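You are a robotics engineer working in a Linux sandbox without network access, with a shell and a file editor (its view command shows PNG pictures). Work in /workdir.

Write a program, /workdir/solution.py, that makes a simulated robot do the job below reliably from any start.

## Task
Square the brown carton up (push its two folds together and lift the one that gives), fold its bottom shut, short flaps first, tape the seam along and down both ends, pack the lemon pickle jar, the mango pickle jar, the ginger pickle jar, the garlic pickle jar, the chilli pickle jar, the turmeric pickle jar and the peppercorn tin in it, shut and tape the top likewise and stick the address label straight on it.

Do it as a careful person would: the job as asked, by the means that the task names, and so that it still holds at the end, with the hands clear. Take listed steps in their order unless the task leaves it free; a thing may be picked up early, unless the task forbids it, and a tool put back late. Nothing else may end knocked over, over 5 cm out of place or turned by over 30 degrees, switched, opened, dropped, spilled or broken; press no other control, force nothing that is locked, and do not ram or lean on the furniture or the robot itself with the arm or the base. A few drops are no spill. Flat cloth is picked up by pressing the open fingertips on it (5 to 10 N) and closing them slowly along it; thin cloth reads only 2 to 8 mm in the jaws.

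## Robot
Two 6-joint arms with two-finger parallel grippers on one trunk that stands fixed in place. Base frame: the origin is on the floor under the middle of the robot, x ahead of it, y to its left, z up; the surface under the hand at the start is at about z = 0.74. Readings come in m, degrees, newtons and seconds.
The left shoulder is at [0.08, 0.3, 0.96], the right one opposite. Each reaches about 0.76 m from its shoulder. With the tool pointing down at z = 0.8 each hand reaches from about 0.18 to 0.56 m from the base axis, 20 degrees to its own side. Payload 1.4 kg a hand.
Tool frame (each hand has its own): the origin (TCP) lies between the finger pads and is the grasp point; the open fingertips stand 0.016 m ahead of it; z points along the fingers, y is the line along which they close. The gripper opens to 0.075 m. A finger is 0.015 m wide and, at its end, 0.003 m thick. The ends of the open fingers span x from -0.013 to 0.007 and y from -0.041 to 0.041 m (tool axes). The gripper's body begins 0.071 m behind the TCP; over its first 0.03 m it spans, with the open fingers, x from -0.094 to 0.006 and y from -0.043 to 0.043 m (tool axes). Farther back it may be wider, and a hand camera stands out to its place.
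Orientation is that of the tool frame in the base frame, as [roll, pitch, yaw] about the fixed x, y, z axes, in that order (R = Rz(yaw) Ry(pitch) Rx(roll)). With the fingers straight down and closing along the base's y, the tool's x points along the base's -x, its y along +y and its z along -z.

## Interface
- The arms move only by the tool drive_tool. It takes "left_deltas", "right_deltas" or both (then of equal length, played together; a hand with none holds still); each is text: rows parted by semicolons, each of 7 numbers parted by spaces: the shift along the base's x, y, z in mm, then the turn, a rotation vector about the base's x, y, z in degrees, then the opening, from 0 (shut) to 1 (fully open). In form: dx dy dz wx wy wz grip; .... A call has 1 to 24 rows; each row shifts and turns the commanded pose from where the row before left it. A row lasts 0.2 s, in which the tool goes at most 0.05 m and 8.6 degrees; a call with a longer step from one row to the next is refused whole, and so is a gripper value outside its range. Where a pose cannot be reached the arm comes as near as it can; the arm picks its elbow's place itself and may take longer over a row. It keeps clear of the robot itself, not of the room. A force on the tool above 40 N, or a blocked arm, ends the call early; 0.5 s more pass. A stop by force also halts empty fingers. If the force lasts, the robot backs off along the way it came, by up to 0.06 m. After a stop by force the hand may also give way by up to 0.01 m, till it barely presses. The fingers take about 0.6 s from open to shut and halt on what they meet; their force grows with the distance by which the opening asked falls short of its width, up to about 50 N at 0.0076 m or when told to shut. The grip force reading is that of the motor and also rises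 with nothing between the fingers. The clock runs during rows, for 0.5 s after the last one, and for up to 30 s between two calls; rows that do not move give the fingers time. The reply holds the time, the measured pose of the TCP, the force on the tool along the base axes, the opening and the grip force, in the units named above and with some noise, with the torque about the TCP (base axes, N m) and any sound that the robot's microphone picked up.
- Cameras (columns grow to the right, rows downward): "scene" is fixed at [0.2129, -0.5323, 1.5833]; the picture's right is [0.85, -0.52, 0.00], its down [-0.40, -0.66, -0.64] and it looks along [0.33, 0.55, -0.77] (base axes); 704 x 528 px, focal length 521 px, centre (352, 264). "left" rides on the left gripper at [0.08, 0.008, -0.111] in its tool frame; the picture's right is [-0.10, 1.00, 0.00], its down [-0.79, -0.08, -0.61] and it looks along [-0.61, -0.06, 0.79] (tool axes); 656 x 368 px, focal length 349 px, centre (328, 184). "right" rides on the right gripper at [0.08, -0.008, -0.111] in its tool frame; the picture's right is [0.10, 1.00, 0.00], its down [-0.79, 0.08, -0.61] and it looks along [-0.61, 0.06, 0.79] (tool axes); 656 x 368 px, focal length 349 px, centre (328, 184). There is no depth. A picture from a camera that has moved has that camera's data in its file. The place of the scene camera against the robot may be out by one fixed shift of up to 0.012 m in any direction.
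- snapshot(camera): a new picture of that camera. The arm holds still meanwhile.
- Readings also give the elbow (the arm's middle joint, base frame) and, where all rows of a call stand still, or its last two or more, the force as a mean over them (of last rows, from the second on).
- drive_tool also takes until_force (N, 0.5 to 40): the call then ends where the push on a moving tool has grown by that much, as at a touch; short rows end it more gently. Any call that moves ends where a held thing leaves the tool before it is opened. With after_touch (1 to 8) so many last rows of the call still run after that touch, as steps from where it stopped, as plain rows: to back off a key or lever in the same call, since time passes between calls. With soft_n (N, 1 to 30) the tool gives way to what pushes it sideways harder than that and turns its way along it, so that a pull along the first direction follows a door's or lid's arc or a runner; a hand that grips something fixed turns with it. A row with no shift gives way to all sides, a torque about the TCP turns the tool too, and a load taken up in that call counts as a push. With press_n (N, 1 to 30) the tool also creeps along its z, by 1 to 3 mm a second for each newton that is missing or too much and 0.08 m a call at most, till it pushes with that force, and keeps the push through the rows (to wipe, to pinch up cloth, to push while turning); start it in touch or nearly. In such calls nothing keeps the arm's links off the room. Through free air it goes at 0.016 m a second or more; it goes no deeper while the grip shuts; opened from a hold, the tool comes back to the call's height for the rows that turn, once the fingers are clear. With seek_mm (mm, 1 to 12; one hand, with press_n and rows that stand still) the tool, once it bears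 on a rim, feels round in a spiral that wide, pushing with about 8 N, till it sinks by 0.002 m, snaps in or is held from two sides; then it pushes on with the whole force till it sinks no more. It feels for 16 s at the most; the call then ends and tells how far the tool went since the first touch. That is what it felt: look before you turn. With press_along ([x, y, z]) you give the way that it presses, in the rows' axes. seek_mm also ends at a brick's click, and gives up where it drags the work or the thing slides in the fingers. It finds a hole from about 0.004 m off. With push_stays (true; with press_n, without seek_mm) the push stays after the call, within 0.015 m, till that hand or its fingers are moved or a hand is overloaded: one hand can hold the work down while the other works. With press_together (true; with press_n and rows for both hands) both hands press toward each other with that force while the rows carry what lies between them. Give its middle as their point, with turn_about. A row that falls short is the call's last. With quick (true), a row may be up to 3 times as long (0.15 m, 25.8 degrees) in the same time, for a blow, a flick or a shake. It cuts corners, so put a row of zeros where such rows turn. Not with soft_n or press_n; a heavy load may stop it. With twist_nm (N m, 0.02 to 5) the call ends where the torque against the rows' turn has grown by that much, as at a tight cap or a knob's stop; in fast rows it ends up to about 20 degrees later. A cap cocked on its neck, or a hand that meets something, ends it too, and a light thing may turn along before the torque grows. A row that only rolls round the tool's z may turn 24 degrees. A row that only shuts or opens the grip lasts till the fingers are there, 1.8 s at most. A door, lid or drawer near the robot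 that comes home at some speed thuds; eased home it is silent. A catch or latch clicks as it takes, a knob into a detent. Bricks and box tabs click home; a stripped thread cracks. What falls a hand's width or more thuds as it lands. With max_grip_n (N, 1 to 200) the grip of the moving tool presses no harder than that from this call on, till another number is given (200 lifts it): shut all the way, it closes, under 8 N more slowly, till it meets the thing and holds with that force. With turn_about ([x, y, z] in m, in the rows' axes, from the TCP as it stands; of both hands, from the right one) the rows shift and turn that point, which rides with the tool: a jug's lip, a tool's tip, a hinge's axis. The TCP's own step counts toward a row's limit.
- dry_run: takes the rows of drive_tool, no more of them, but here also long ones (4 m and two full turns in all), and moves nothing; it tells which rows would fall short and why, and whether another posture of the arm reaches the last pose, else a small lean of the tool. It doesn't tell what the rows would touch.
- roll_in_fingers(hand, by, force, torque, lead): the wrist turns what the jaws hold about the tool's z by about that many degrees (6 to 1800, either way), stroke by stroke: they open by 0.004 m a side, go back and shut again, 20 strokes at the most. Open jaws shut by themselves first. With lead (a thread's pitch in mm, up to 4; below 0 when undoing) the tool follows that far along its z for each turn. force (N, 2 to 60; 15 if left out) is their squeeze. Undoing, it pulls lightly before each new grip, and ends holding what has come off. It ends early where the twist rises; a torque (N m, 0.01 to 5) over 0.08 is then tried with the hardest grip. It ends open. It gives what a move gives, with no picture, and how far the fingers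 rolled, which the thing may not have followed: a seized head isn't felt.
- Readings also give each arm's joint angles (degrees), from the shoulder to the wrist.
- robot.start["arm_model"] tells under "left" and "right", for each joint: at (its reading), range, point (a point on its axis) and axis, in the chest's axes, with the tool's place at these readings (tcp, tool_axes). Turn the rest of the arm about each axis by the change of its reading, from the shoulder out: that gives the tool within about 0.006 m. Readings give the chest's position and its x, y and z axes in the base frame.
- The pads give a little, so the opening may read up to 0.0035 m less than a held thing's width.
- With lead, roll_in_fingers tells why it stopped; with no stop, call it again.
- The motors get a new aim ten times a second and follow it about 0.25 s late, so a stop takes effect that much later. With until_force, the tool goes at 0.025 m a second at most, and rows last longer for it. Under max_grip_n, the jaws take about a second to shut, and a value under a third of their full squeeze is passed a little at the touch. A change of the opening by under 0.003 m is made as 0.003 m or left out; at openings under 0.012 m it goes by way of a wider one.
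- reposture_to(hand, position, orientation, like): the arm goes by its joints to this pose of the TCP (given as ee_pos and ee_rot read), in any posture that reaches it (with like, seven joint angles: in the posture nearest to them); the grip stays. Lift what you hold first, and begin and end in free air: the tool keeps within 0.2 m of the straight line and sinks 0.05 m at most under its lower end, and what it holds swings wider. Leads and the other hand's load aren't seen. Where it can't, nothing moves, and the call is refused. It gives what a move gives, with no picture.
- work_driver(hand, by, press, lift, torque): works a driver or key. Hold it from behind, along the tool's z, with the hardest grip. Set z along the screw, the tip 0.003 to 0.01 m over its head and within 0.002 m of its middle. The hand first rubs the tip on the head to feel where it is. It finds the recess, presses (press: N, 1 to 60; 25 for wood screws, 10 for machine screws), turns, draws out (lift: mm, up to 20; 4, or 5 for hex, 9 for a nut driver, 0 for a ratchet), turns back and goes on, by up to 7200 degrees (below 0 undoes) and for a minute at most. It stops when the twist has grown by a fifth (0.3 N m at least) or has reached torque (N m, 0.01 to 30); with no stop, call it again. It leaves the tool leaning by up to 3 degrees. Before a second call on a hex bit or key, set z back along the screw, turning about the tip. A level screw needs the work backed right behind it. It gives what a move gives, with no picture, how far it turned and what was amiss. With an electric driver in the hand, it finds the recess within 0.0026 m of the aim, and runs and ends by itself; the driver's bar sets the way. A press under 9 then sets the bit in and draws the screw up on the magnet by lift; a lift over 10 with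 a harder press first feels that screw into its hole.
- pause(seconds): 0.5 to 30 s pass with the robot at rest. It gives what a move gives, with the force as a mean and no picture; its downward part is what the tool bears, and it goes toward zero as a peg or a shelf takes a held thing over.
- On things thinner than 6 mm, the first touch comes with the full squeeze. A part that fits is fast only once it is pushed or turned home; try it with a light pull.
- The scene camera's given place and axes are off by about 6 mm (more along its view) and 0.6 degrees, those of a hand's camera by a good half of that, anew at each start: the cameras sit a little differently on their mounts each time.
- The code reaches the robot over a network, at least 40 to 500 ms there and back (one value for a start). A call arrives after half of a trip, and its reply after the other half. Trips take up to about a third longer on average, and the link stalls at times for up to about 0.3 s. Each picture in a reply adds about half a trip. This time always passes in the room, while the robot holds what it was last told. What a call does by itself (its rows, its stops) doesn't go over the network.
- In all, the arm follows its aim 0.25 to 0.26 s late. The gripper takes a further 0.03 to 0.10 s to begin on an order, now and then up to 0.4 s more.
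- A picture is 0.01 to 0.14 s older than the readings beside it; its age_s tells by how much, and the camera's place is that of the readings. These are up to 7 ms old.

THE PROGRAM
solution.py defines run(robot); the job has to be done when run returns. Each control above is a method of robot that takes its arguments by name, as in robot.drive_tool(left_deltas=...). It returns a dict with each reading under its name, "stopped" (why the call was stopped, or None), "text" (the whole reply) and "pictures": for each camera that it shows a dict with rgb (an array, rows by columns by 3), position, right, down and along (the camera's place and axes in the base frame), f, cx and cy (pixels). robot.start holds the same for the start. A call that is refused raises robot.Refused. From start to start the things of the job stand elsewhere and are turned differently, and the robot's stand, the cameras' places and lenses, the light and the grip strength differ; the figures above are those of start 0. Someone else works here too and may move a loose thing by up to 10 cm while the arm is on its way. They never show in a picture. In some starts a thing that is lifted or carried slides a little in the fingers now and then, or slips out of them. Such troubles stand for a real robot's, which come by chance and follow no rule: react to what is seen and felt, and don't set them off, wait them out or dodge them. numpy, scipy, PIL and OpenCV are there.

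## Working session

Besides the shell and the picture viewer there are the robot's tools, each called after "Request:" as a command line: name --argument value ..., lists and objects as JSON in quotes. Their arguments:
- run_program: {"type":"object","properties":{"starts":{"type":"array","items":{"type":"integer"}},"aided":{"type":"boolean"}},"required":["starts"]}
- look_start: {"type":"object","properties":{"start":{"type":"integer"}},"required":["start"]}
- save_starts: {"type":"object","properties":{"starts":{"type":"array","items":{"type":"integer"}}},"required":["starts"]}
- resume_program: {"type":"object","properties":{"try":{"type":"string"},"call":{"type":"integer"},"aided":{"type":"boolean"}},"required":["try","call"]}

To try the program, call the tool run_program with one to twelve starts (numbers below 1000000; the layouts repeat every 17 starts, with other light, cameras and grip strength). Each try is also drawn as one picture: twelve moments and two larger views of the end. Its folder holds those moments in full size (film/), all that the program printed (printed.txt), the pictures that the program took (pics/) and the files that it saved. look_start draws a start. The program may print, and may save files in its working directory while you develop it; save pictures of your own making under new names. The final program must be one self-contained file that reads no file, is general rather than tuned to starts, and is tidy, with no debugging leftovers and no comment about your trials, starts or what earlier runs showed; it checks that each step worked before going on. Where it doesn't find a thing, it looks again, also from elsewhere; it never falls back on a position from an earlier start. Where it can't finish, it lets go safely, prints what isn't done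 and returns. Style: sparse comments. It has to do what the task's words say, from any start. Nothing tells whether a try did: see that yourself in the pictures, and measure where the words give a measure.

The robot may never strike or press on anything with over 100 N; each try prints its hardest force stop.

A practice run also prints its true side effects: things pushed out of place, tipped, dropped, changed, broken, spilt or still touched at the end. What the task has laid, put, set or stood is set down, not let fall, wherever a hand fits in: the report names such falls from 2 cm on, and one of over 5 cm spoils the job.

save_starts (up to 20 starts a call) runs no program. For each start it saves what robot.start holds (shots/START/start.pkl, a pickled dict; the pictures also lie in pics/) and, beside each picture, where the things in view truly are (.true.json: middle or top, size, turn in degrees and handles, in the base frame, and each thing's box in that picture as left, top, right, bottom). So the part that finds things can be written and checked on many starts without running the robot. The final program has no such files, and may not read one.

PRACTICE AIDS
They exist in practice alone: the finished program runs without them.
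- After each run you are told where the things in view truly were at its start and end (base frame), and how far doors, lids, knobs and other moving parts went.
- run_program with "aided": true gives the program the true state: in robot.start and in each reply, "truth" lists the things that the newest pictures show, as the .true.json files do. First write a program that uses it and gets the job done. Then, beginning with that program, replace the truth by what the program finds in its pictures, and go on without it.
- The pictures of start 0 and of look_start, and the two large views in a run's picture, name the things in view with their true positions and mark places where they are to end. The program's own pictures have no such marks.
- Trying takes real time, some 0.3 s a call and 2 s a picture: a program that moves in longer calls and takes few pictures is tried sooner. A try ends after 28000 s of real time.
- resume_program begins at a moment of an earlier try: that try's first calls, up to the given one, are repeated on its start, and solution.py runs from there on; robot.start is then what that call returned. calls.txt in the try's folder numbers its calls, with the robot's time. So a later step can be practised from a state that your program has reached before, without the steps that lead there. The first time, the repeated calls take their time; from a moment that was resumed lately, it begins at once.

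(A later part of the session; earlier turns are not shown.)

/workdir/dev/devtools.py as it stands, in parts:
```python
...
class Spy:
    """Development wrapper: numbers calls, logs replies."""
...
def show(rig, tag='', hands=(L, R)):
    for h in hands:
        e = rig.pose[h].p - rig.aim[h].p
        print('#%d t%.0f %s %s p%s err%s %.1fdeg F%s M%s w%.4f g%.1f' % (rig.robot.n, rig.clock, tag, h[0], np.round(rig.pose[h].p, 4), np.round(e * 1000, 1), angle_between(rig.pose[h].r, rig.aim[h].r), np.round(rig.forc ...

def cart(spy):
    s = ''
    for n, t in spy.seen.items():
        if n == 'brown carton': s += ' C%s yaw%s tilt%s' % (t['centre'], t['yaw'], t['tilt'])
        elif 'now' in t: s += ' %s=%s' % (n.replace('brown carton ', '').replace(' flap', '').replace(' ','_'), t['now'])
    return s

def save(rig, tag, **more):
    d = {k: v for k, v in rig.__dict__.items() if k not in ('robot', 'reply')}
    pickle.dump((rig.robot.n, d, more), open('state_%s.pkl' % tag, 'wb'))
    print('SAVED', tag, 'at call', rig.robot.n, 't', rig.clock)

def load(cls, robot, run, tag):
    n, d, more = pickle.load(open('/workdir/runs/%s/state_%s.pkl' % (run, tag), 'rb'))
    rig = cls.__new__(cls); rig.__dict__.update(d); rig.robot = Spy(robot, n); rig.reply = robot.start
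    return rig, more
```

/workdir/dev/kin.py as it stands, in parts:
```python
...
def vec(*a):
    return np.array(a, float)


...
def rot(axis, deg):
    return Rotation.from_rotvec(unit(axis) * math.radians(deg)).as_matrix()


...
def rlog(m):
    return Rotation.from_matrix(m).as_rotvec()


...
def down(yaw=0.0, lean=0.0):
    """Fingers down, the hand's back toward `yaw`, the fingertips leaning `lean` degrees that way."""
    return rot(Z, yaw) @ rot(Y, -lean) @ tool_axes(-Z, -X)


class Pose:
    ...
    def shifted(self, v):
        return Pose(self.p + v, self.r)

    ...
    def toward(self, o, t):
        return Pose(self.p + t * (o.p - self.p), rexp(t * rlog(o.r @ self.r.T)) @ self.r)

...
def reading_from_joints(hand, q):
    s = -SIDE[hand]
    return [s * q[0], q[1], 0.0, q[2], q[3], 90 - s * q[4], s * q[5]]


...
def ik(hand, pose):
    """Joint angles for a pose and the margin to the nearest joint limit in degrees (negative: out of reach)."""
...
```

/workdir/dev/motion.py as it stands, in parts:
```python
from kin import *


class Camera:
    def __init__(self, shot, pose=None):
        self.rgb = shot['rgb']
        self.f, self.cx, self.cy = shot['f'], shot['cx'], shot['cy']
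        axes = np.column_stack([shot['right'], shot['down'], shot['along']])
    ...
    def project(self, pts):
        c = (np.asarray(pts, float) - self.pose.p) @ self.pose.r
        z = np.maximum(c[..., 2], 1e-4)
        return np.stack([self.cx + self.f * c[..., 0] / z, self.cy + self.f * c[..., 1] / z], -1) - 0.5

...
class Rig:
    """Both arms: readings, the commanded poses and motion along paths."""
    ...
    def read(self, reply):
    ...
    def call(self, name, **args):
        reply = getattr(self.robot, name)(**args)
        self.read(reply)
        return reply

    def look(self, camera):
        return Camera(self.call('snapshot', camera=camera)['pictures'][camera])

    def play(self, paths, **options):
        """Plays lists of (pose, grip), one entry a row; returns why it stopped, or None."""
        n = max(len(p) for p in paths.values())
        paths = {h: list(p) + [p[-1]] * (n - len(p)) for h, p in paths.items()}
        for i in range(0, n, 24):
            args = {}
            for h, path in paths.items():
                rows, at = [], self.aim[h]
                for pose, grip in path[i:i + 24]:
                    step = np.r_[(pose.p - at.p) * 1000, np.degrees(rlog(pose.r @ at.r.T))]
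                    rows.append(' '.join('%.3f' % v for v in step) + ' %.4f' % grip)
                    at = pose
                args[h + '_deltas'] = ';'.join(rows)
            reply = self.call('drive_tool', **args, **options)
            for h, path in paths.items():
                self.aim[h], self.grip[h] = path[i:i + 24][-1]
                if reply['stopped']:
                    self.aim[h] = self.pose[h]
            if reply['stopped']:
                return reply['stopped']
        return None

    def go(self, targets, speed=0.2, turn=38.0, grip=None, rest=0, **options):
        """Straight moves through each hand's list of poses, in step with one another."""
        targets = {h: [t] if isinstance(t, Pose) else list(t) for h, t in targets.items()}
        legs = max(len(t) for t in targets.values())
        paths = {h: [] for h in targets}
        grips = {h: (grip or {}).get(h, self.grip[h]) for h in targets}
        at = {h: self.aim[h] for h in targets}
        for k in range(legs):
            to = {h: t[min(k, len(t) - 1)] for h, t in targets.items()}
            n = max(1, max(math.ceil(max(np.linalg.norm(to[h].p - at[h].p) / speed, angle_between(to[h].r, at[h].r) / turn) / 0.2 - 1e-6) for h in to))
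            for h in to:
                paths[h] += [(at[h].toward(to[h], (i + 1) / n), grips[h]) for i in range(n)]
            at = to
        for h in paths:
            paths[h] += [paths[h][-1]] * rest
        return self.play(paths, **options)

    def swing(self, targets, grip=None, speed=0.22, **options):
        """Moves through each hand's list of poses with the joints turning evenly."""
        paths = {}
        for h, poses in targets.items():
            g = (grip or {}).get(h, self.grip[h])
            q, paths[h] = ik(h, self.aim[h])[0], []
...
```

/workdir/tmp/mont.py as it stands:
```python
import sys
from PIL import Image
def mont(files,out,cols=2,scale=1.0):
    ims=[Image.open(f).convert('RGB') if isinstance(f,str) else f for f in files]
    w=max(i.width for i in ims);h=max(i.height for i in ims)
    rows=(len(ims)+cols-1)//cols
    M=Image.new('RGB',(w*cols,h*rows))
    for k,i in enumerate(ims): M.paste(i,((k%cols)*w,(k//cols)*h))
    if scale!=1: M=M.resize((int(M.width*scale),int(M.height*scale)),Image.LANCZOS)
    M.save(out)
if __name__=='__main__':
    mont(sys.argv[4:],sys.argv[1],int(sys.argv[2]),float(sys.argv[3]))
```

Request:
run_program --starts '[6]' --aided true

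```text
start 6: the program ran to its end; ended at 67 s after 42 calls; force stops 0; side effects: none; picture: runs/004_start6/film.png
truly, at the start (base frame, m): brown carton middle [0.435, 0.03, 0.742], turned -90.0 degrees; lemon pickle jar middle [0.26, 0.24, 0.775], turned -124.0 degrees; brown carton inside top [0.393, 0.03, 0.823], turned -90.0 degrees; mango pickle jar middle [0.376, 0.186, 0.775], turned -51.0 degrees; ginger pickle jar middle [0.609, 0.344, 0.775], turned -44.0 degrees; garlic pickle jar middle [0.402, 0.403, 0.775], turned 85.0 degrees; chilli pickle jar middle [0.565, 0.22, 0.775], turned 149.0 degrees; turmeric pickle jar middle [0.604, 0.131, 0.775], turned -24.0 degrees; peppercorn tin middle [0.643, 0.263, 0.766], turned 78.0 degrees; address label middle [0.65, -0.31, 0.815], turned -90.0 degrees; brown carton back bottom flap middle [0.346, -0.13, 0.751], turned to 0.0 degrees (shut 90.0, open 0.0); brown carton front bottom flap middle [0.346, 0.03, 0.742], turned to 0.0 degrees (shut 90.0, open 0.0); brown carton left bottom flap middle [0.35, 0.06, 0.748], turned to 0.0 degrees (shut 90.0, open 0.0); brown carton right bottom flap middle [0.35, -0.16, 0.745], turned to -0.0 degrees (shut 90.0, open 0.0); brown carton back wall middle [0.435, -0.13, 0.751], turned to 178.0 degrees (shut 90.0, open 0.0); brown carton left wall middle [0.435, 0.06, 0.748], turned to 2.0 degrees (shut 90.0, open 0.0)
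truly, at the end (base frame, m): brown carton middle [0.435, 0.03, 0.742], turned -90.0 degrees; brown carton inside top [0.393, 0.03, 0.823], turned -90.0 degrees; mango pickle jar middle [0.376, 0.186, 0.775], turned -51.0 degrees; ginger pickle jar middle [0.609, 0.344, 0.775], turned -44.0 degrees; garlic pickle jar middle [0.402, 0.403, 0.775], turned 85.0 degrees; chilli pickle jar middle [0.565, 0.22, 0.775], turned 149.0 degrees; turmeric pickle jar middle [0.604, 0.131, 0.775], turned -24.0 degrees; peppercorn tin middle [0.643, 0.263, 0.766], turned 78.0 degrees; address label middle [0.65, -0.31, 0.815], turned -90.0 degrees; brown carton right bottom flap middle [0.35, -0.16, 0.745], turned to -0.0 degrees (shut 90.0, open 0.0); red tape gun middle [0.433, -0.37, 0.769], turned 0.0 degrees; brown carton back bottom flap middle [0.346, -0.13, 0.751], turned to 0.0 degrees (shut 90.0, open 0.0); brown carton right wall middle [0.435, -0.16, 0.745], turned to 2.0 degrees (shut 90.0, open 0.0); brown carton back wall middle [0.435, -0.13, 0.751], turned to 178.0 degrees (shut 90.0, open 0.0); brown carton right top flap middle [0.52, -0.16, 0.745], turned to -0.0 degrees (shut 90.0, open 0.0); brown carton back top flap middle [0.524, -0.13, 0.751], turned to 0.0 degrees (shut 90.0, open 0.0)
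truly, parts that move: brown carton back bottom flap turns from 90 (shut) to 0 (open) degrees: 0 at the start, 0 to 0 on the way, 0 at the end; brown carton front bottom flap turns from 90 (shut) to 0 (open) degrees: 0 at the start, 0 to 0 on the way, 0 at the end; brown carton left bottom flap turns from 90 (shut) to 0 (open) degrees: 0 at the start, 0 to 0 on the way, 0 at the end; brown carton right bottom flap turns from 90 (shut) to 0 (open) degrees: -0 at the start, -0 to -0 on the way, -0 at the end; brown carton back wall turns from 90 (shut) to 0 (open) degrees: 178 at the start, 178 to 178 on the way, 178 at the end; brown carton left wall turns from 90 (shut) to 0 (open) degrees: 2 at the start, 2 to 2 on the way, 2 at the end; brown carton right wall turns from 90 (shut) to 0 (open) degrees: 2 at the start, 2 to 2 on the way, 2 at the end; brown carton right top flap turns from 90 (shut) to 0 (open) degrees: -0 at the start, -0 to -0 on the way, -0 at the end
.1299 0.9521] err[-0.5 -0.1  2.1] 1.0deg F[0.2 0.7 1.2] M[ 0.07  0.02 -0.02] w0.0750 g0.1
#24 t37  r p[ 0.4481 -0.0252  0.9288] err[28.1 -5.2  8.8] 12.4deg F[-8. -6. -2.] M[ 0.08 -0.03  0.04] w0.0000 g45.4
#27 t44  r p[ 0.3347 -0.2997  0.7999] err[34.7 -9.7  9.9] 12.8deg F[1.4 0.  1.8] M[-0.01  0.07 -0.01] w0.0000 g45.7
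#28 t45 press r p[ 0.3328 -0.2995  0.7939] err[32.8 -9.5  8.9] 12.5deg F[-0.5  0.2  2. ] M[-0.02  0.04 -0.03] w0.0000 g45.6
#29 t47 press r p[ 0.3329 -0.2996  0.7886] err[32.9 -9.6  8.6] 12.5deg F[-0.5  0.1  1.8] M[-0.05  0.06 -0.07] w0.0000 g45.0
#30 t48 press r p[ 0.3336 -0.2996  0.7833] err[33.6 -9.6  8.3] 12.6deg F[0.2 0.1 1.9] M[-0.02  0.07 -0.05] w0.0000 g45.2
#31 t50 press r p[ 0.3327 -0.2992  0.7785] err[32.7 -9.2  8.5] 12.5deg F[0.1 0.1 1.6] M[-0.03  0.01 -0.04] w0.0000 g45.1
#32 t51 press r p[ 0.3328 -0.2993  0.7733] err[32.8 -9.3  8.3] 12.6deg F[ 0. -0.  2.] M[-0.03  0.04 -0.02] w0.0000 g45.2
#33 t52 press r p[ 0.3329 -0.2992  0.7681] err[32.9 -9.2  8.1] 12.5deg F[0.4 0.3 1.7] M[-0.06  0.04 -0.04] w0.0000 g45.1
#34 t54 press r p[ 0.3329 -0.2993  0.7627] err[32.9 -9.3  7.7] 12.6deg F[0.1 0.3 1.5] M[-0.03 -0.01 -0.04] w0.0000 g45.3
#35 t55 press r p[ 0.3336 -0.2988  0.7588] err[33.6 -8.8  8.8] 12.6deg F[ 0.  -0.2  1.8] M[-0.06  0.06 -0.01] w0.0000 g45.0
#36 t56 press r p[ 0.3339 -0.2989  0.7567] err[33.9 -8.9 11.7] 12.7deg F[-0.6 -0.4  6.6] M[ 0.    0.1  -0.02] w0.0000 g45.6
#37 t58 press r p[ 0.3339 -0.299   0.7563] err[33.9 -9.  16.3] 12.7deg F[-1.4 -0.1 11.9] M[ 0.    0.16 -0.05] w0.0000 g45.5
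#38 t59 zero r p[ 0.3339 -0.299   0.7562] err[33.9 -9.  16.2] 12.7deg F[-1.3 -0.2 11.6] M[-0.02  0.15 -0.04] w0.0000 g45.4
#39 t61 up r p[ 0.328  -0.2993  0.7917] err[28.  -9.3  1.7] 11.4deg F[ 0.5  0.  -2. ] M[-0.03 -0.04  0.  ] w0.0000 g45.4
  [40 drive_tool] stopped=stopped in row 2 (right hand): the force on the tool changed by as much as was asked; the commanded pose now lies on the row's line, as far along as the tool got {'stopped in row 2 (right hand)': "the force on the tool changed by as much as was asked; the commanded pose now lies on the row's line, as far along as the tool got"}
#40 t64 touch r p[ 0.3343 -0.2984  0.7575] err[0. 0. 0.] 0.0deg F[2.8 0.  0.7] M[0.   0.09 0.04] w0.0000 g45.2
#41 t65 zero r p[ 0.3342 -0.2983  0.7574] err[-0.1  0.1 -0.1] 0.0deg F[ 0.1 -0.4  1. ] M[ 0.03  0.01 -0.01] w0.0000 g45.0
#42 t67 up r p[ 0.3277 -0.2985  0.8023] err[-6.6 -0.1 -5.2] 1.2deg F[ 0.1 -0.3 -1.9] M[-0.02 -0.04  0.02] w0.0000 g45.6
```

```bash
cd /workdir; head -24 runs/004_start6/printed.txt | cut -c1-400; ls runs/004_start6/pics/*.png; python3 tmp/mont.py tmp/a.png 2 1.3 $(ls runs/004_start6/pics/*_right.png | sed -n 2,7p)
```

```text
#1 t3  l p[0.2977 0.2986 0.9991] err[-2.3 -1.4 -0.9] 0.6deg F[-2.  -0.9 -2.1] M[0.06 0.   0.04] w0.0750 g0.2
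#1 t3  r p[ 0.3318 -0.3882  0.9323] err[1.8 1.8 2.3] 0.6deg F[2.  0.9 1.8] M[ 0.01  0.02 -0.08] w0.0750 g0.1
#3 t4 zero r p[ 0.3316 -0.3885  0.9322] err[1.6 1.5 2.2] 0.7deg F[0.7 0.1 1.4] M[0.02 0.04 0.  ] w0.0750 g0.1
#4 t5 zero r p[ 0.3315 -0.3885  0.9322] err[1.5 1.5 2.2] 0.7deg F[ 0.9 -0.1  1.3] M[ 0.02  0.01 -0.04] w0.0750 g0.0
#5 t6 zero r p[ 0.3315 -0.3885  0.9321] err[1.5 1.5 2.1] 0.7deg F[ 0.6 -0.   1.3] M[ 0.05  0.04 -0.04] w0.0750 g0.1
#6 t8  r p[ 0.503  -0.4135  0.863 ] err[ 3.  -3.5  3. ] 1.2deg F[-10.    1.9  -2.1] M[-0.05 -0.02  0.01] w0.0750 g0.0
  [8 drive_tool] stopped=None {'right hand out of reach, approached as far as the arm can': 'row 2 (row 2: joint 4 at its end (1 is at the shoulder); short by 0.012 m and 6.0 degrees)'}
#8 t9  r p[ 0.4997 -0.4083  0.85  ] err[ 45.4 -11.3   2.9] 16.3deg F[-10.    2.5  -2. ] M[-0.03 -0.35  0.01] w0.0750 g0.0
#10 t13  r p[ 0.5295 -0.4247  0.8658] err[29.5 -4.7 -4.2] 11.6deg F[ 9.2 -2.3  0.5] M[0.06 0.04 0.05] w0.0750 g0.0
#12 t18  r p[ 0.5303 -0.3403  0.8783] err[ 30.3 -10.3   8.3] 11.8deg F[-7.7  0.1 -1.1] M[-0.04 -0.07 -0.06] w0.0750 g0.1
#14 t22  r p[ 0.5923 -0.3184  0.9017] err[29.4 -8.7  8. ] 12.3deg F[-8.9  0.5 -2.4] M[ 0.01 -0.02  0.08] w0.0750 g0.0
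#17 t29  l p[0.3996 0.1298 0.9524] err[-0.4 -0.2  2.4] 1.1deg F[-1.4 -0.8  2.2] M[ 0.08 -0.02  0.01] w0.0750 g0.0
#17 t29  r p[ 0.4508 -0.0267  0.9287] err[30.8 -6.7  8.7] 12.5deg F[-4.7 -3.2 -1. ] M[ 0.04 -0.01  0.02] w0.0750 g0.1
#21 t33  l p[0.3995 0.1298 0.9522] err[-0.5 -0.2  2.2] 1.0deg F[-0.5  0.5  1.2] M[0.08 0.   0.01] w0.0750 g0.0
#21 t33  r p[ 0.4524 -0.031   0.9286] err[ 32.4 -11.    8.6] 12.2deg F[-6.9 -4.2 -2.2] M[-0.01 -0.08 -0.08] w0.0000 g45.1
#24 t37  l p[0.3995 0.1299 0.9521] err[-0.5 -0.1  2.1] 1.0deg F[0.2 0.7 1.2] M[ 0.07  0.02 -0.02] w0.0750 g0.1
#24 t37  r p[ 0.4481 -0.0252  0.9288] err[28.1 -5.2  8.8] 12.4deg F[-8. -6. -2.] M[ 0.08 -0.03  0.04] w0.0000 g45.4
#27 t44  r p[ 0.3347 -0.2997  0.7999] err[34.7 -9.7  9.9] 12.8deg F[1.4 0.  1.8] M[-0.01  0.07 -0.01] w0.0000 g45.7
#28 t45 press r p[ 0.3328 -0.2995  0.7939] err[32.8 -9.5  8.9] 12.5deg F[-0.5  0.2  2. ] M[-0.02  0.04 -0.03] w0.0000 g45.6
#29 t47 press r p[ 0.3329 -0.2996  0.7886] err[32.9 -9.6  8.6] 12.5deg F[-0.5  0.1  1.8] M[-0.05  0.06 -0.07] w0.0000 g45.0
#30 t48 press r p[ 0.3336 -0.2996  0.7833] err[33.6 -9.6  8.3] 12.6deg F[0.2 0.1 1.9] M[-0.02  0.07 -0.05] w0.0000 g45.2
#31 t50 press r p[ 0.3327 -0.2992  0.7785] err[32.7 -9.2  8.5] 12.5deg F[0.1 0.1 1.6] M[-0.03  0.01 -0.04] w0.0000 g45.1
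#32 t51 press r p[ 0.3328 -0.2993  0.7733] err[32.8 -9.3  8.3] 12.6deg F[ 0. -0.  2.] M[-0.03  0.04 -0.02] w0.0000 g45.2
#33 t52 press r p[ 0.3329 -0.2992  0.7681] err[32.9 -9.2  8.1] 12.5deg F[0.4 0.3 1.7] M[-0.06  0.04 -0.04] w0.0000 g45.1
runs/004_start6/pics/000_left.png
runs/004_start6/pics/000_right.png
runs/004_start6/pics/000_scene.png
runs/004_start6/pics/002_right.png
runs/004_start6/pics/008_right.png
runs/004_start6/pics/010_right.png
runs/004_start6/pics/013_right.png
runs/004_start6/pics/016_right.png
runs/004_start6/pics/018_right.png
runs/004_start6/pics/022_left.png
runs/004_start6/pics/023_right.png
runs/004_start6/pics/024_scene.png
runs/004_start6/pics/026_left.png
runs/004_start6/pics/027_right.png
runs/004_start6/pics/030_left.png
```

View /workdir/tmp/a.png

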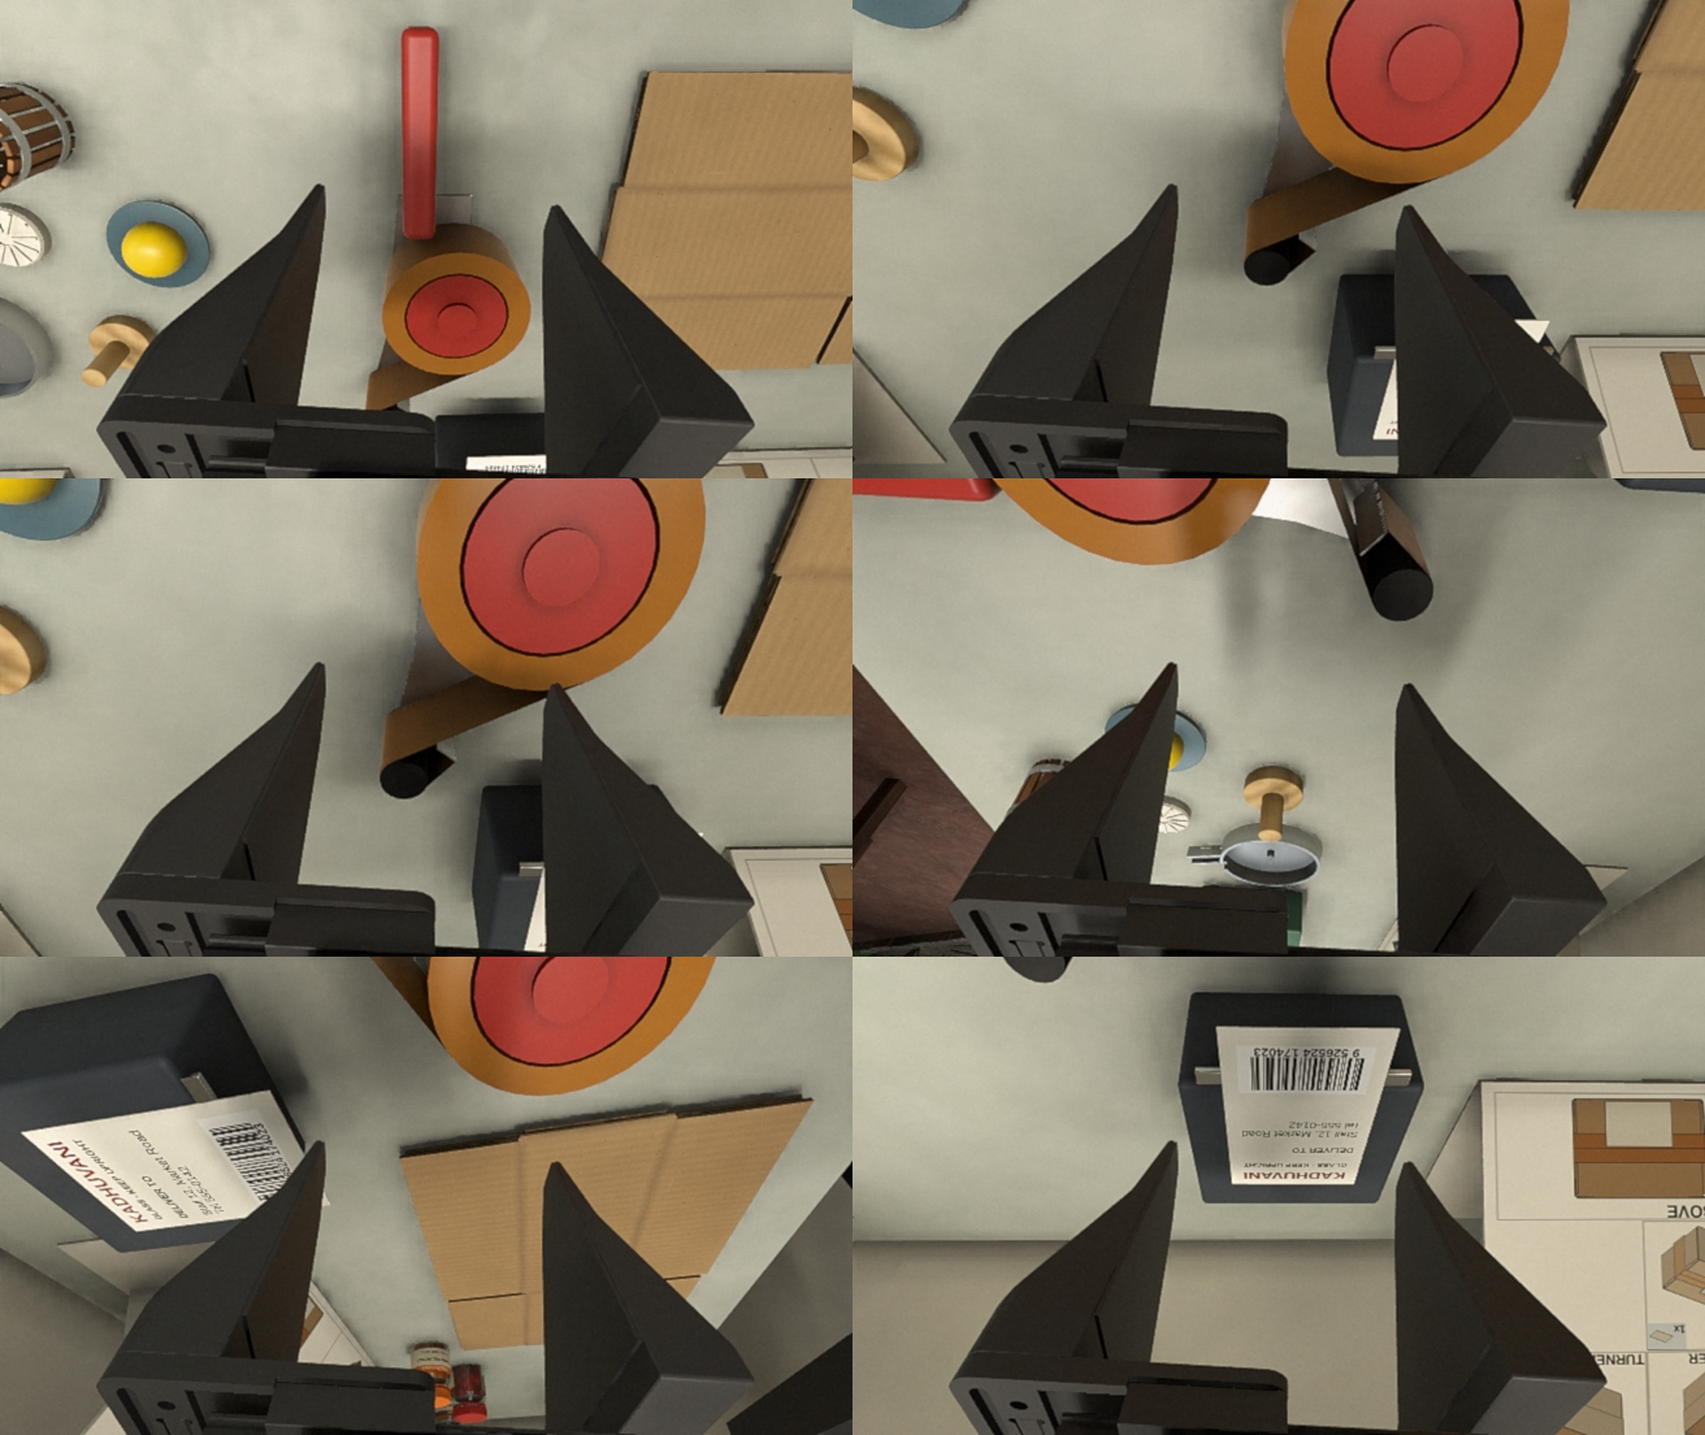

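```bash
cd /workdir; python3 - <<'E'
import sys; sys.path.insert(0,'tmp')
from mont import mont
from PIL import Image
d='runs/004_start6/pics/'
g=lambda i:i.point(lambda v:int(255*(v/255)**0.55))
a=[g(Image.open(d+f).convert('RGB')) for f in ('022_left.png','026_left.png','030_left.png','027_right.png')]
a.append(g(Image.open(d+'013_right.png').convert('RGB').crop((300,0,500,112)).resize((656,368),Image.BICUBIC)))
a.append(g(Image.open(d+'010_right.png').convert('RGB').crop((220,150,420,262)).resize((656,368),Image.BICUBIC)))
mont(a,'tmp/a.png',2,1.3)
E
```

```text
(no output)
```

View /workdir/tmp/a.png

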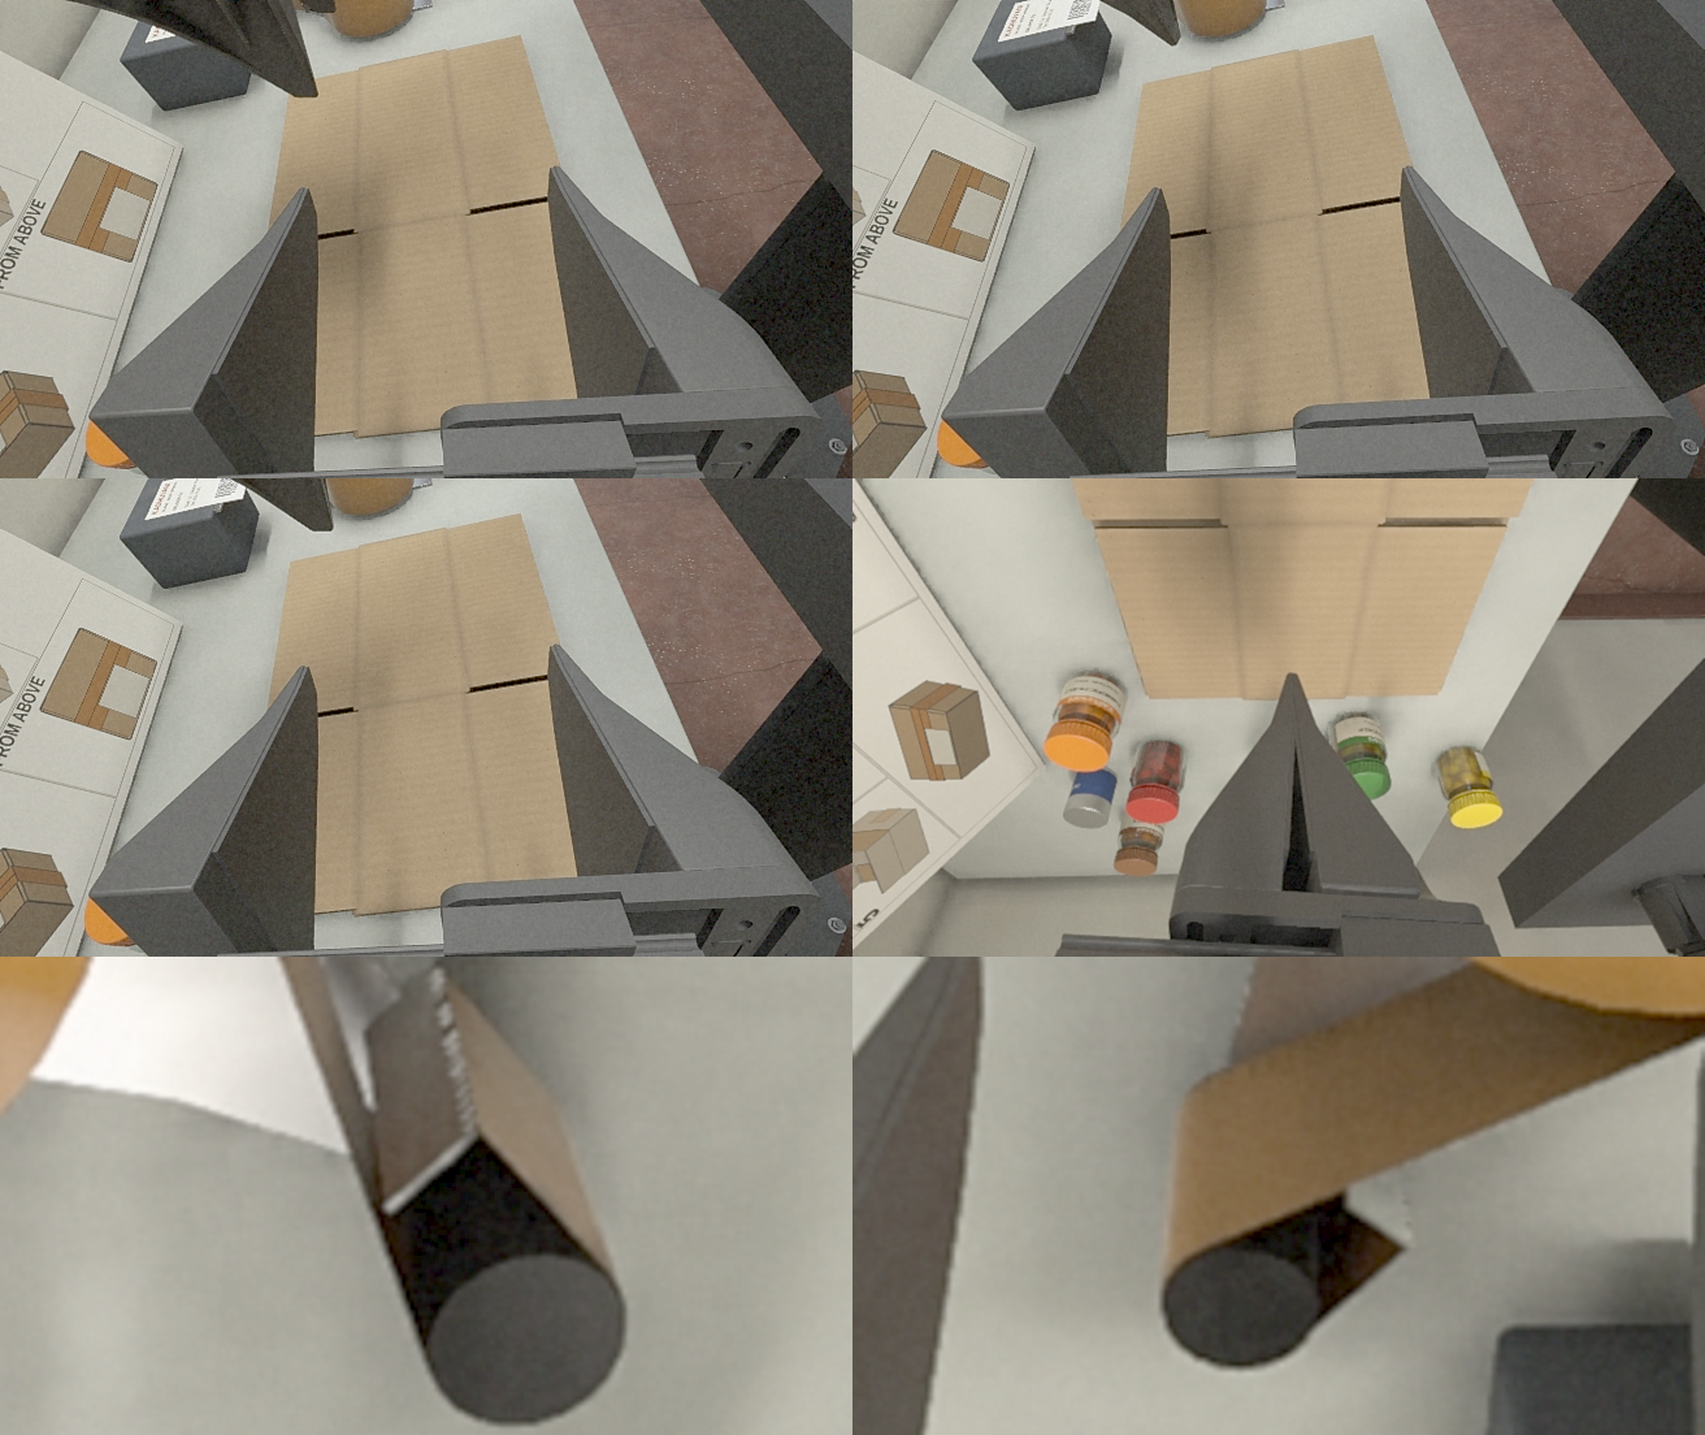

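```bash
cd /workdir; cat > dev/viz.py <<'E'
import json,sys,pickle
sys.path.insert(0,'/workdir/tmp')
from motion import *
from PIL import Image,ImageDraw
from mont import mont
np.set_printoptions(precision=4,suppress=True,linewidth=170)
def cam(path):
    path=path.replace('.png','')
    j=json.load(open(path+'.json'));j['rgb']=np.array(Image.open(path+'.png').convert('RGB'))
    return Camera(j)
def ortho(c,x0,x1,y0,y1,z,res=0.0005,grid=0.02,gamma=0.7):
    xs=np.arange(x1,x0,-res);ys=np.arange(y1,y0,-res)
    P=np.stack([xs[:,None]+0*ys,ys+0*xs[:,None],np.full((len(xs),len(ys)),z)],-1)
    uv=c.project(P).astype(np.float32)
    im=cv2.remap(c.rgb,uv[...,0],uv[...,1],cv2.INTER_CUBIC)
    im=Image.fromarray((255*(im/255.)**gamma).astype(np.uint8));d=ImageDraw.Draw(im,'RGBA')
    if grid:
        for x in np.arange(np.ceil(x0/grid)*grid,x1,grid): d.line([(0,(x1-x)/res),(im.width,(x1-x)/res)],fill=(0,255,255,70));d.text((0,(x1-x)/res),'%.2f'%x,fill=(0,0,255,255))
        for y in np.arange(np.ceil(y0/grid)*grid,y1,grid): d.line([((y1-y)/res,0),((y1-y)/res,im.height)],fill=(0,255,255,70));d.text(((y1-y)/res,0),'%.2f'%y,fill=(0,0,255,255))
    return im
def log(run):
    out=[];f=open('/workdir/runs/%s/log.pkl'%run,'rb')
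    while True:
        try: out.append(pickle.load(f))
        except EOFError: return out
E
cd dev; python3 - <<'E'
from viz import *
d='../runs/004_start6/pics/'
mont([ortho(cam(d+f),0.26,0.62,-0.46,-0.28,0.798,0.0004) for f in ('002_right','008_right','010_right','013_right')],'../tmp/a.png',4)
E
```

```text
(no output)
```

View /workdir/tmp/a.png

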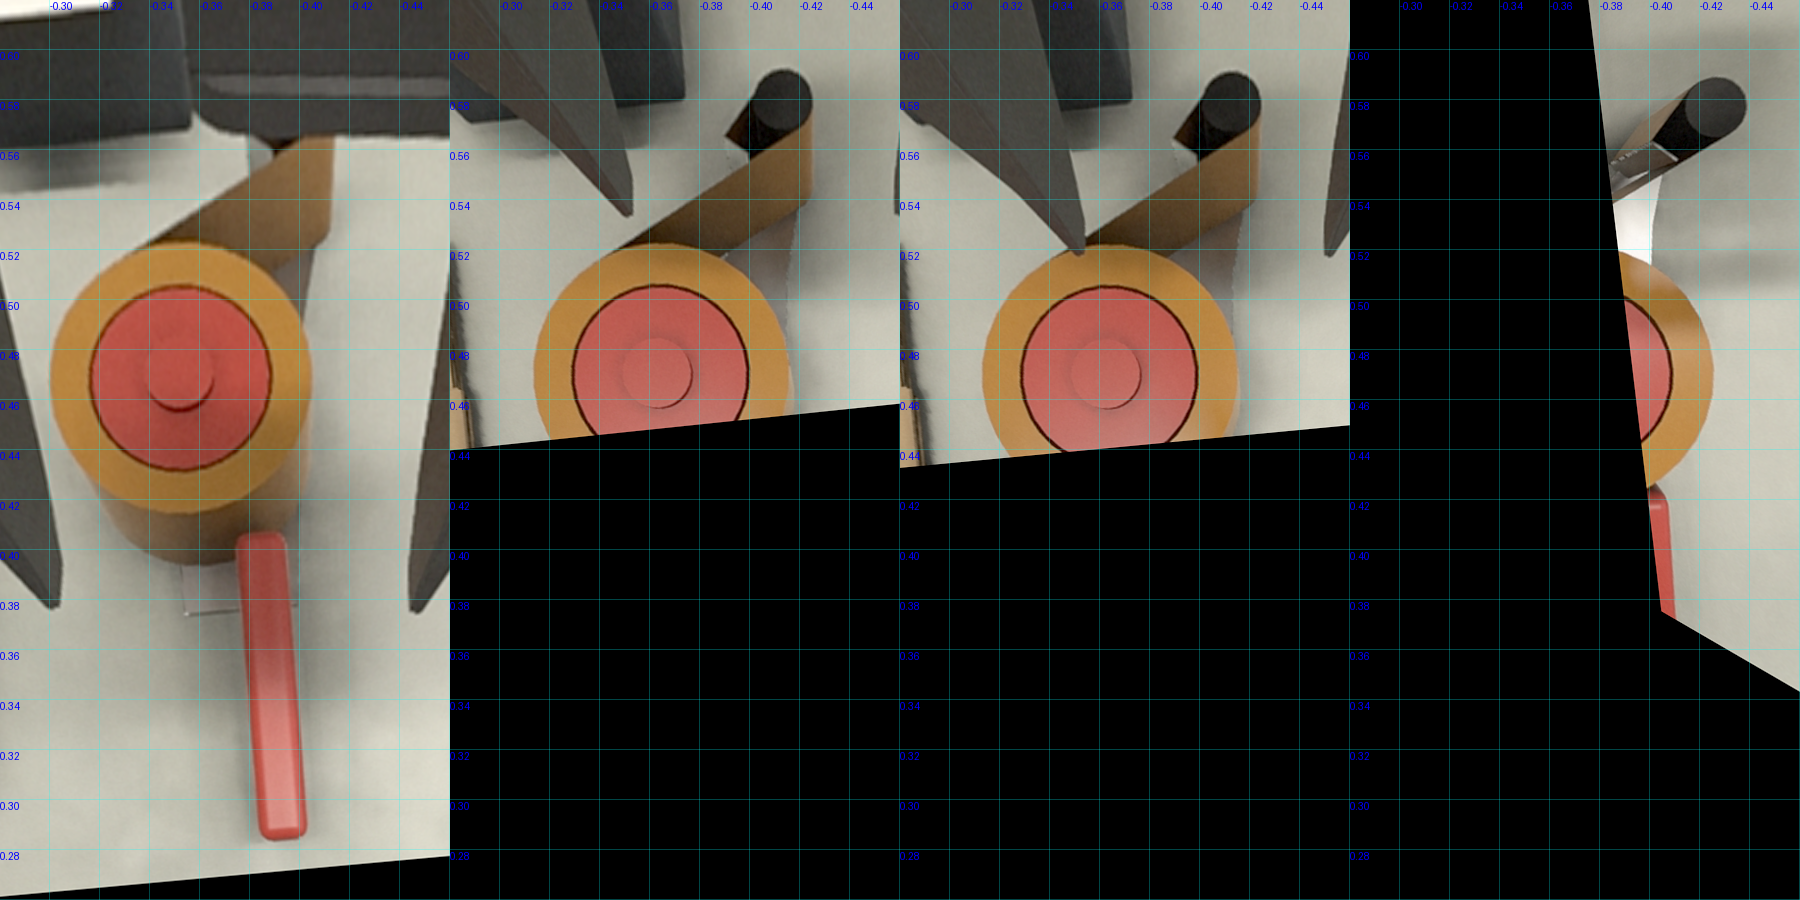

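```bash
cd /workdir/dev; python3 - <<'E'
s=open('motion.py').read()
old=s[s.index("        for i in range(0, n, 24):"):s.index("    def go(")]
new='''        for h, path in paths.items():
            for pose, _ in path:
                q, margin = ik(h, pose)
                if margin < 0:
                    raise Trouble('the %s hand cannot reach %s %s' % (h, pose, np.round(q)))
        for i in range(0, n, 24):
            args, part = {}, {h: [(self.aim[h], self.grip[h])] + path[i:i + 24] for h, path in paths.items()}
            for h, path in part.items():
                rows = []
                for (at, _), (pose, grip) in zip(path, path[1:]):
                    step = np.r_[(pose.p - at.p) * 1000, np.degrees(rlog(pose.r @ at.r.T))]
                    rows.append(' '.join('%.3f' % v for v in step) + ' %.4f' % grip)
                args[h + '_deltas'] = ';'.join(rows)
            reply = self.call('drive_tool', **args, **options)
            row = re.search(r'row (\\d+)', reply['stopped'] or '')
            for h, path in part.items():
                self.aim[h], self.grip[h] = path[-1]
                if row:
                    k = min(int(row.group(1)), len(path) - 1)
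                    a, b = path[k - 1][0], path[k][0]
                    d = b.p - a.p
                    t = (self.pose[h].p - a.p) @ d / (d @ d) if d @ d > 1e-8 else 1.0
                    self.aim[h] = Pose(a.p + t * d, a.toward(b, min(1.0, max(0.0, t))).r)
                    self.grip[h] = path[k][1]
                if np.linalg.norm(self.aim[h].p - self.pose[h].p) > 0.012 and reply['stopped']:
                    self.aim[h] = self.pose[h]
            if reply['stopped']:
                return reply['stopped']
        return None

    def place(self, hand, pose):
        """Goes to a pose given outright, which also brings the commanded pose back in step."""
        self.call('reposture_to', hand=hand, position=[float(v) for v in pose.p],
                  orientation=[float(v) for v in Rotation.from_matrix(pose.r).as_euler('xyz', degrees=True)],
                  like=[float(v) for v in reading_from_joints(hand, ik(hand, pose)[0])])
        self.aim[hand] = pose

'''
s=s.replace(old,new).replace("from kin import *\n","from kin import *\nimport re\n\n\nclass Trouble(Exception):\n    pass\n")
open('motion.py','w').write(s)
E
cat >> kin.py <<'E'


def tip_pose(point, r, ahead=0.016):
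    """The tool's pose that puts the fingertips at a point."""
    return Pose(np.asarray(point, float) - r @ vec(-0.003, 0, ahead), r)
E
cat > /workdir/solution.py <<'E'
import sys; sys.path.insert(0,'/workdir/dev')
from motion import *
from devtools import *
def run(robot):
    g=Rig(Spy(robot))
    rl=rot(X,-25)@down(0); rr=rot(X,12)@down(0)
    pl=tip_pose((0.44,0.156,0.76),rl); pr=tip_pose((0.435,-0.262,0.76),rr)
    g.swing({L:pl.shifted((0,0,0.1)),R:pr.shifted((0,0,0.1))},grip={L:0,R:0}); show(g)
    g.place(L,pl.shifted((0,0,0.09))); show(g,'place',[L])
    g.look(L); g.look(R)
    g.go({L:pl,R:pr},speed=0.1)
    for h in (L,R):
        g.go({h:g.aim[h].shifted((0,0,-0.04))},until_force=4); show(g,'touch',[h])
    g.look(L); g.look(R)
    save(g,'touch')
    g.go({L:g.aim[L].shifted((0,-0.016,0)),R:g.aim[R].shifted((0,0.026,0.001))},speed=0.03,rest=2); show(g,'push')
    g.look(L); g.look(R); print(cart(g.robot))
    p0=g.aim[R]
    for th in (8,15,30,45,60):
        t=math.radians(th)
        g.go({R:p0.shifted((0,0.16*(1-math.cos(t))+0.002,0.16*math.sin(t)-0.005))},speed=0.04,rest=2); show(g,'th%d'%th)
        g.look('scene'); print(cart(g.robot))
        save(g,'th%d'%th)
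    g.look(L); g.look(R)
E
```

```text
(no output)
```

Request:
run_program --starts '[6]' --aided true

```text
start 6: the program ran to its end; ended at 28 s after 24 calls; force stops 0; side effects: pc carton is still touched; pc carton left is still touched; picture: runs/005_start6/film.png
truly, at the start (base frame, m): brown carton middle [0.435, 0.03, 0.742], turned -90.0 degrees; lemon pickle jar middle [0.26, 0.24, 0.775], turned -124.0 degrees; brown carton inside top [0.393, 0.03, 0.823], turned -90.0 degrees; mango pickle jar middle [0.376, 0.186, 0.775], turned -51.0 degrees; ginger pickle jar middle [0.609, 0.344, 0.775], turned -44.0 degrees; garlic pickle jar middle [0.402, 0.403, 0.775], turned 85.0 degrees; chilli pickle jar middle [0.565, 0.22, 0.775], turned 149.0 degrees; turmeric pickle jar middle [0.604, 0.131, 0.775], turned -24.0 degrees; peppercorn tin middle [0.643, 0.263, 0.766], turned 78.0 degrees; address label middle [0.65, -0.31, 0.815], turned -90.0 degrees; brown carton back bottom flap middle [0.346, -0.13, 0.751], turned to 0.0 degrees (shut 90.0, open 0.0); brown carton front bottom flap middle [0.346, 0.03, 0.742], turned to 0.0 degrees (shut 90.0, open 0.0); brown carton left bottom flap middle [0.35, 0.06, 0.748], turned to 0.0 degrees (shut 90.0, open 0.0); brown carton right bottom flap middle [0.35, -0.16, 0.745], turned to -0.0 degrees (shut 90.0, open 0.0); brown carton back wall middle [0.435, -0.13, 0.751], turned to 178.0 degrees (shut 90.0, open 0.0); brown carton left wall middle [0.435, 0.06, 0.748], turned to 2.0 degrees (shut 90.0, open 0.0)
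truly, at the end (base frame, m): brown carton inside top [0.393, 0.033, 0.823], turned -91.0 degrees; mango pickle jar middle [0.376, 0.186, 0.775], turned -51.0 degrees; chilli pickle jar middle [0.565, 0.22, 0.775], turned 149.0 degrees; turmeric pickle jar middle [0.604, 0.131, 0.775], turned -24.0 degrees; peppercorn tin middle [0.643, 0.263, 0.766], turned 78.0 degrees; address label middle [0.65, -0.31, 0.815], turned -90.0 degrees; brown carton left wall middle [0.435, 0.063, 0.748], turned to 2.0 degrees (shut 90.0, open 0.0); brown carton left top flap middle [0.52, 0.062, 0.748], turned to 0.0 degrees (shut 90.0, open 0.0); brown carton left bottom flap middle [0.351, 0.064, 0.748], turned to 0.0 degrees (shut 90.0, open 0.0); brown carton back wall middle [0.434, -0.127, 0.751], turned to 178.0 degrees (shut 90.0, open 0.0); brown carton right wall middle [0.433, -0.157, 0.745], turned to 2.0 degrees (shut 90.0, open 0.0); brown carton front top flap middle [0.524, 0.032, 0.742], turned to 0.0 degrees (shut 90.0, open 0.0); brown carton front bottom flap middle [0.346, 0.034, 0.742], turned to 0.0 degrees (shut 90.0, open 0.0); brown carton right top flap middle [0.518, -0.158, 0.745], turned to -0.0 degrees (shut 90.0, open 0.0); brown carton back top flap middle [0.523, -0.128, 0.751], turned to 0.0 degrees (shut 90.0, open 0.0); brown carton right bottom flap middle [0.348, -0.156, 0.745], turned to -0.0 degrees (shut 90.0, open 0.0)
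truly, parts that move: brown carton back bottom flap turns from 90 (shut) to 0 (open) degrees: 0 at the start, 0 to 0 on the way, 0 at the end; brown carton front bottom flap turns from 90 (shut) to 0 (open) degrees: 0 at the start, 0 to 0 on the way, 0 at the end; brown carton left bottom flap turns from 90 (shut) to 0 (open) degrees: 0 at the start, 0 to 0 on the way, 0 at the end; brown carton right bottom flap turns from 90 (shut) to 0 (open) degrees: -0 at the start, -0 to -0 on the way, -0 at the end; brown carton back wall turns from 90 (shut) to 0 (open) degrees: 178 at the start, 178 to 178 on the way, 178 at the end; brown carton left wall turns from 90 (shut) to 0 (open) degrees: 2 at the start, 2 to 2 on the way, 2 at the end; brown carton right wall turns from 90 (shut) to 0 (open) degrees: 2 at the start, 2 to 2 on the way, 2 at the end; brown carton left top flap turns from 90 (shut) to 0 (open) degrees: 0 at the start, 0 to 0 on the way, 0 at the end
 the tool got"}
#7 t10 touch r p[ 0.4381 -0.267   0.754 ] err[ 6.1 -1.7  0. ] 1.7deg F[-0.3 -0.2 -0.9] M[-0.03 -0.01  0.  ] w0.0000 g44.8
SAVED touch at call 9 t 10.4
#10 t13 push l p[0.4391 0.1503 0.7608] err[2.1 3.5 1.5] 0.6deg F[-3.   1.   1.2] M[-0.03  0.01 -0.06] w0.0000 g45.0
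#10 t13 push r p[ 0.4374 -0.2439  0.7543] err[ 5.4 -4.6 -0.7] 1.3deg F[ 1.3 -0.5 -0.3] M[0.02 0.02 0.  ] w0.0000 g44.8
 right_wall=2.0 left_wall=2.0 back_wall=178.0 right_top=-0.0 left_top=0.0 right_bottom=-0.0 left_bottom=0.0
#13 t16 th8 l p[0.4392 0.1502 0.7609] err[2.2 3.4 1.6] 0.7deg F[-2.4  1.   0.9] M[-0.01  0.06 -0.04] w0.0000 g45.3
#13 t16 th8 r p[ 0.434  -0.2402  0.7641] err[ 2.  -4.4 -8.2] 0.9deg F[ 1.9 -0.7 -2.1] M[ 0.03 -0.05  0.01] w0.0000 g44.8
 right_wall=2.0 left_wall=2.0 back_wall=178.0 left_top=0.0 right_bottom=-0.0 left_bottom=0.0 back_top=0.0
SAVED th8 at call 14 t 16.0
#15 t18 th15 l p[0.4393 0.1501 0.7609] err[2.3 3.3 1.6] 0.7deg F[-2.4  0.5  0.5] M[ 0.01  0.02 -0.03] w0.0000 g45.5
#15 t18 th15 r p[ 0.4334 -0.2361  0.7826] err[ 1.4 -4.2 -8.8] 0.8deg F[ 0.3 -0.5 -2.4] M[ 0.03 -0.04  0.05] w0.0000 g44.8
 left_wall=2.0 right_wall=2.0 back_wall=178.0 left_top=0.0 right_bottom=-0.0 left_bottom=0.0 front_top=0.0
SAVED th15 at call 16 t 18.2
#17 t21 th30 l p[0.4394 0.1499 0.7609] err[2.4 3.1 1.6] 0.7deg F[-1.9  0.7  0.6] M[ 0.    0.03 -0.04] w0.0000 g45.0
#17 t21 th30 r p[ 0.4348 -0.2188  0.8202] err[ 2.8 -2.9 -9.8] 0.8deg F[ 0.2 -0.7 -2. ] M[ 0.02 -0.05  0.04] w0.0000 g44.7
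 left_wall=2.0 right_wall=2.0 back_wall=178.0 left_top=0.0 left_bottom=0.0 right_top=-0.0 right_bottom=-0.0 front_top=0.0
SAVED th30 at call 18 t 21.0
#19 t24 th45 l p[0.4395 0.1499 0.7609] err[2.5 3.1 1.6] 0.7deg F[-2.1  1.   0.8] M[-0.03 -0.03 -0.03] w0.0000 g44.8
#19 t24 th45 r p[ 0.4345 -0.1933  0.853 ] err[  2.5  -2.8 -10.1] 0.7deg F[ 0.1 -0.3 -2.3] M[ 0.03 -0.01  0.07] w0.0000 g45.2
 left_wall=2.0 right_wall=2.0 left_top=0.0 back_wall=178.0 left_bottom=0.0 right_top=-0.0 right_bottom=-0.0 front_top=0.0 front_bottom=0.0 back_top=0.0
SAVED th45 at call 20 t 23.8
#21 t27 th60 l p[0.4396 0.1498 0.761 ] err[2.6 3.  1.7] 0.7deg F[-2.1  0.8  0.7] M[-0.05 -0.01 -0.04] w0.0000 g45.4
#21 t27 th60 r p[ 0.4355 -0.1609  0.8793] err[ 3.5 -3.6 -9.3] 0.7deg F[ 0.3 -0.5 -1.6] M[ 0.07 -0.04  0.03] w0.0000 g45.3
 left_wall=2.0 left_top=0.0 left_bottom=0.0 back_wall=178.0 right_wall=2.0 front_top=0.0 front_bottom=0.0 right_top=-0.0 back_top=0.0 right_bottom=-0.0 back_bottom=0.0
SAVED th60 at call 22 t 26.6
```

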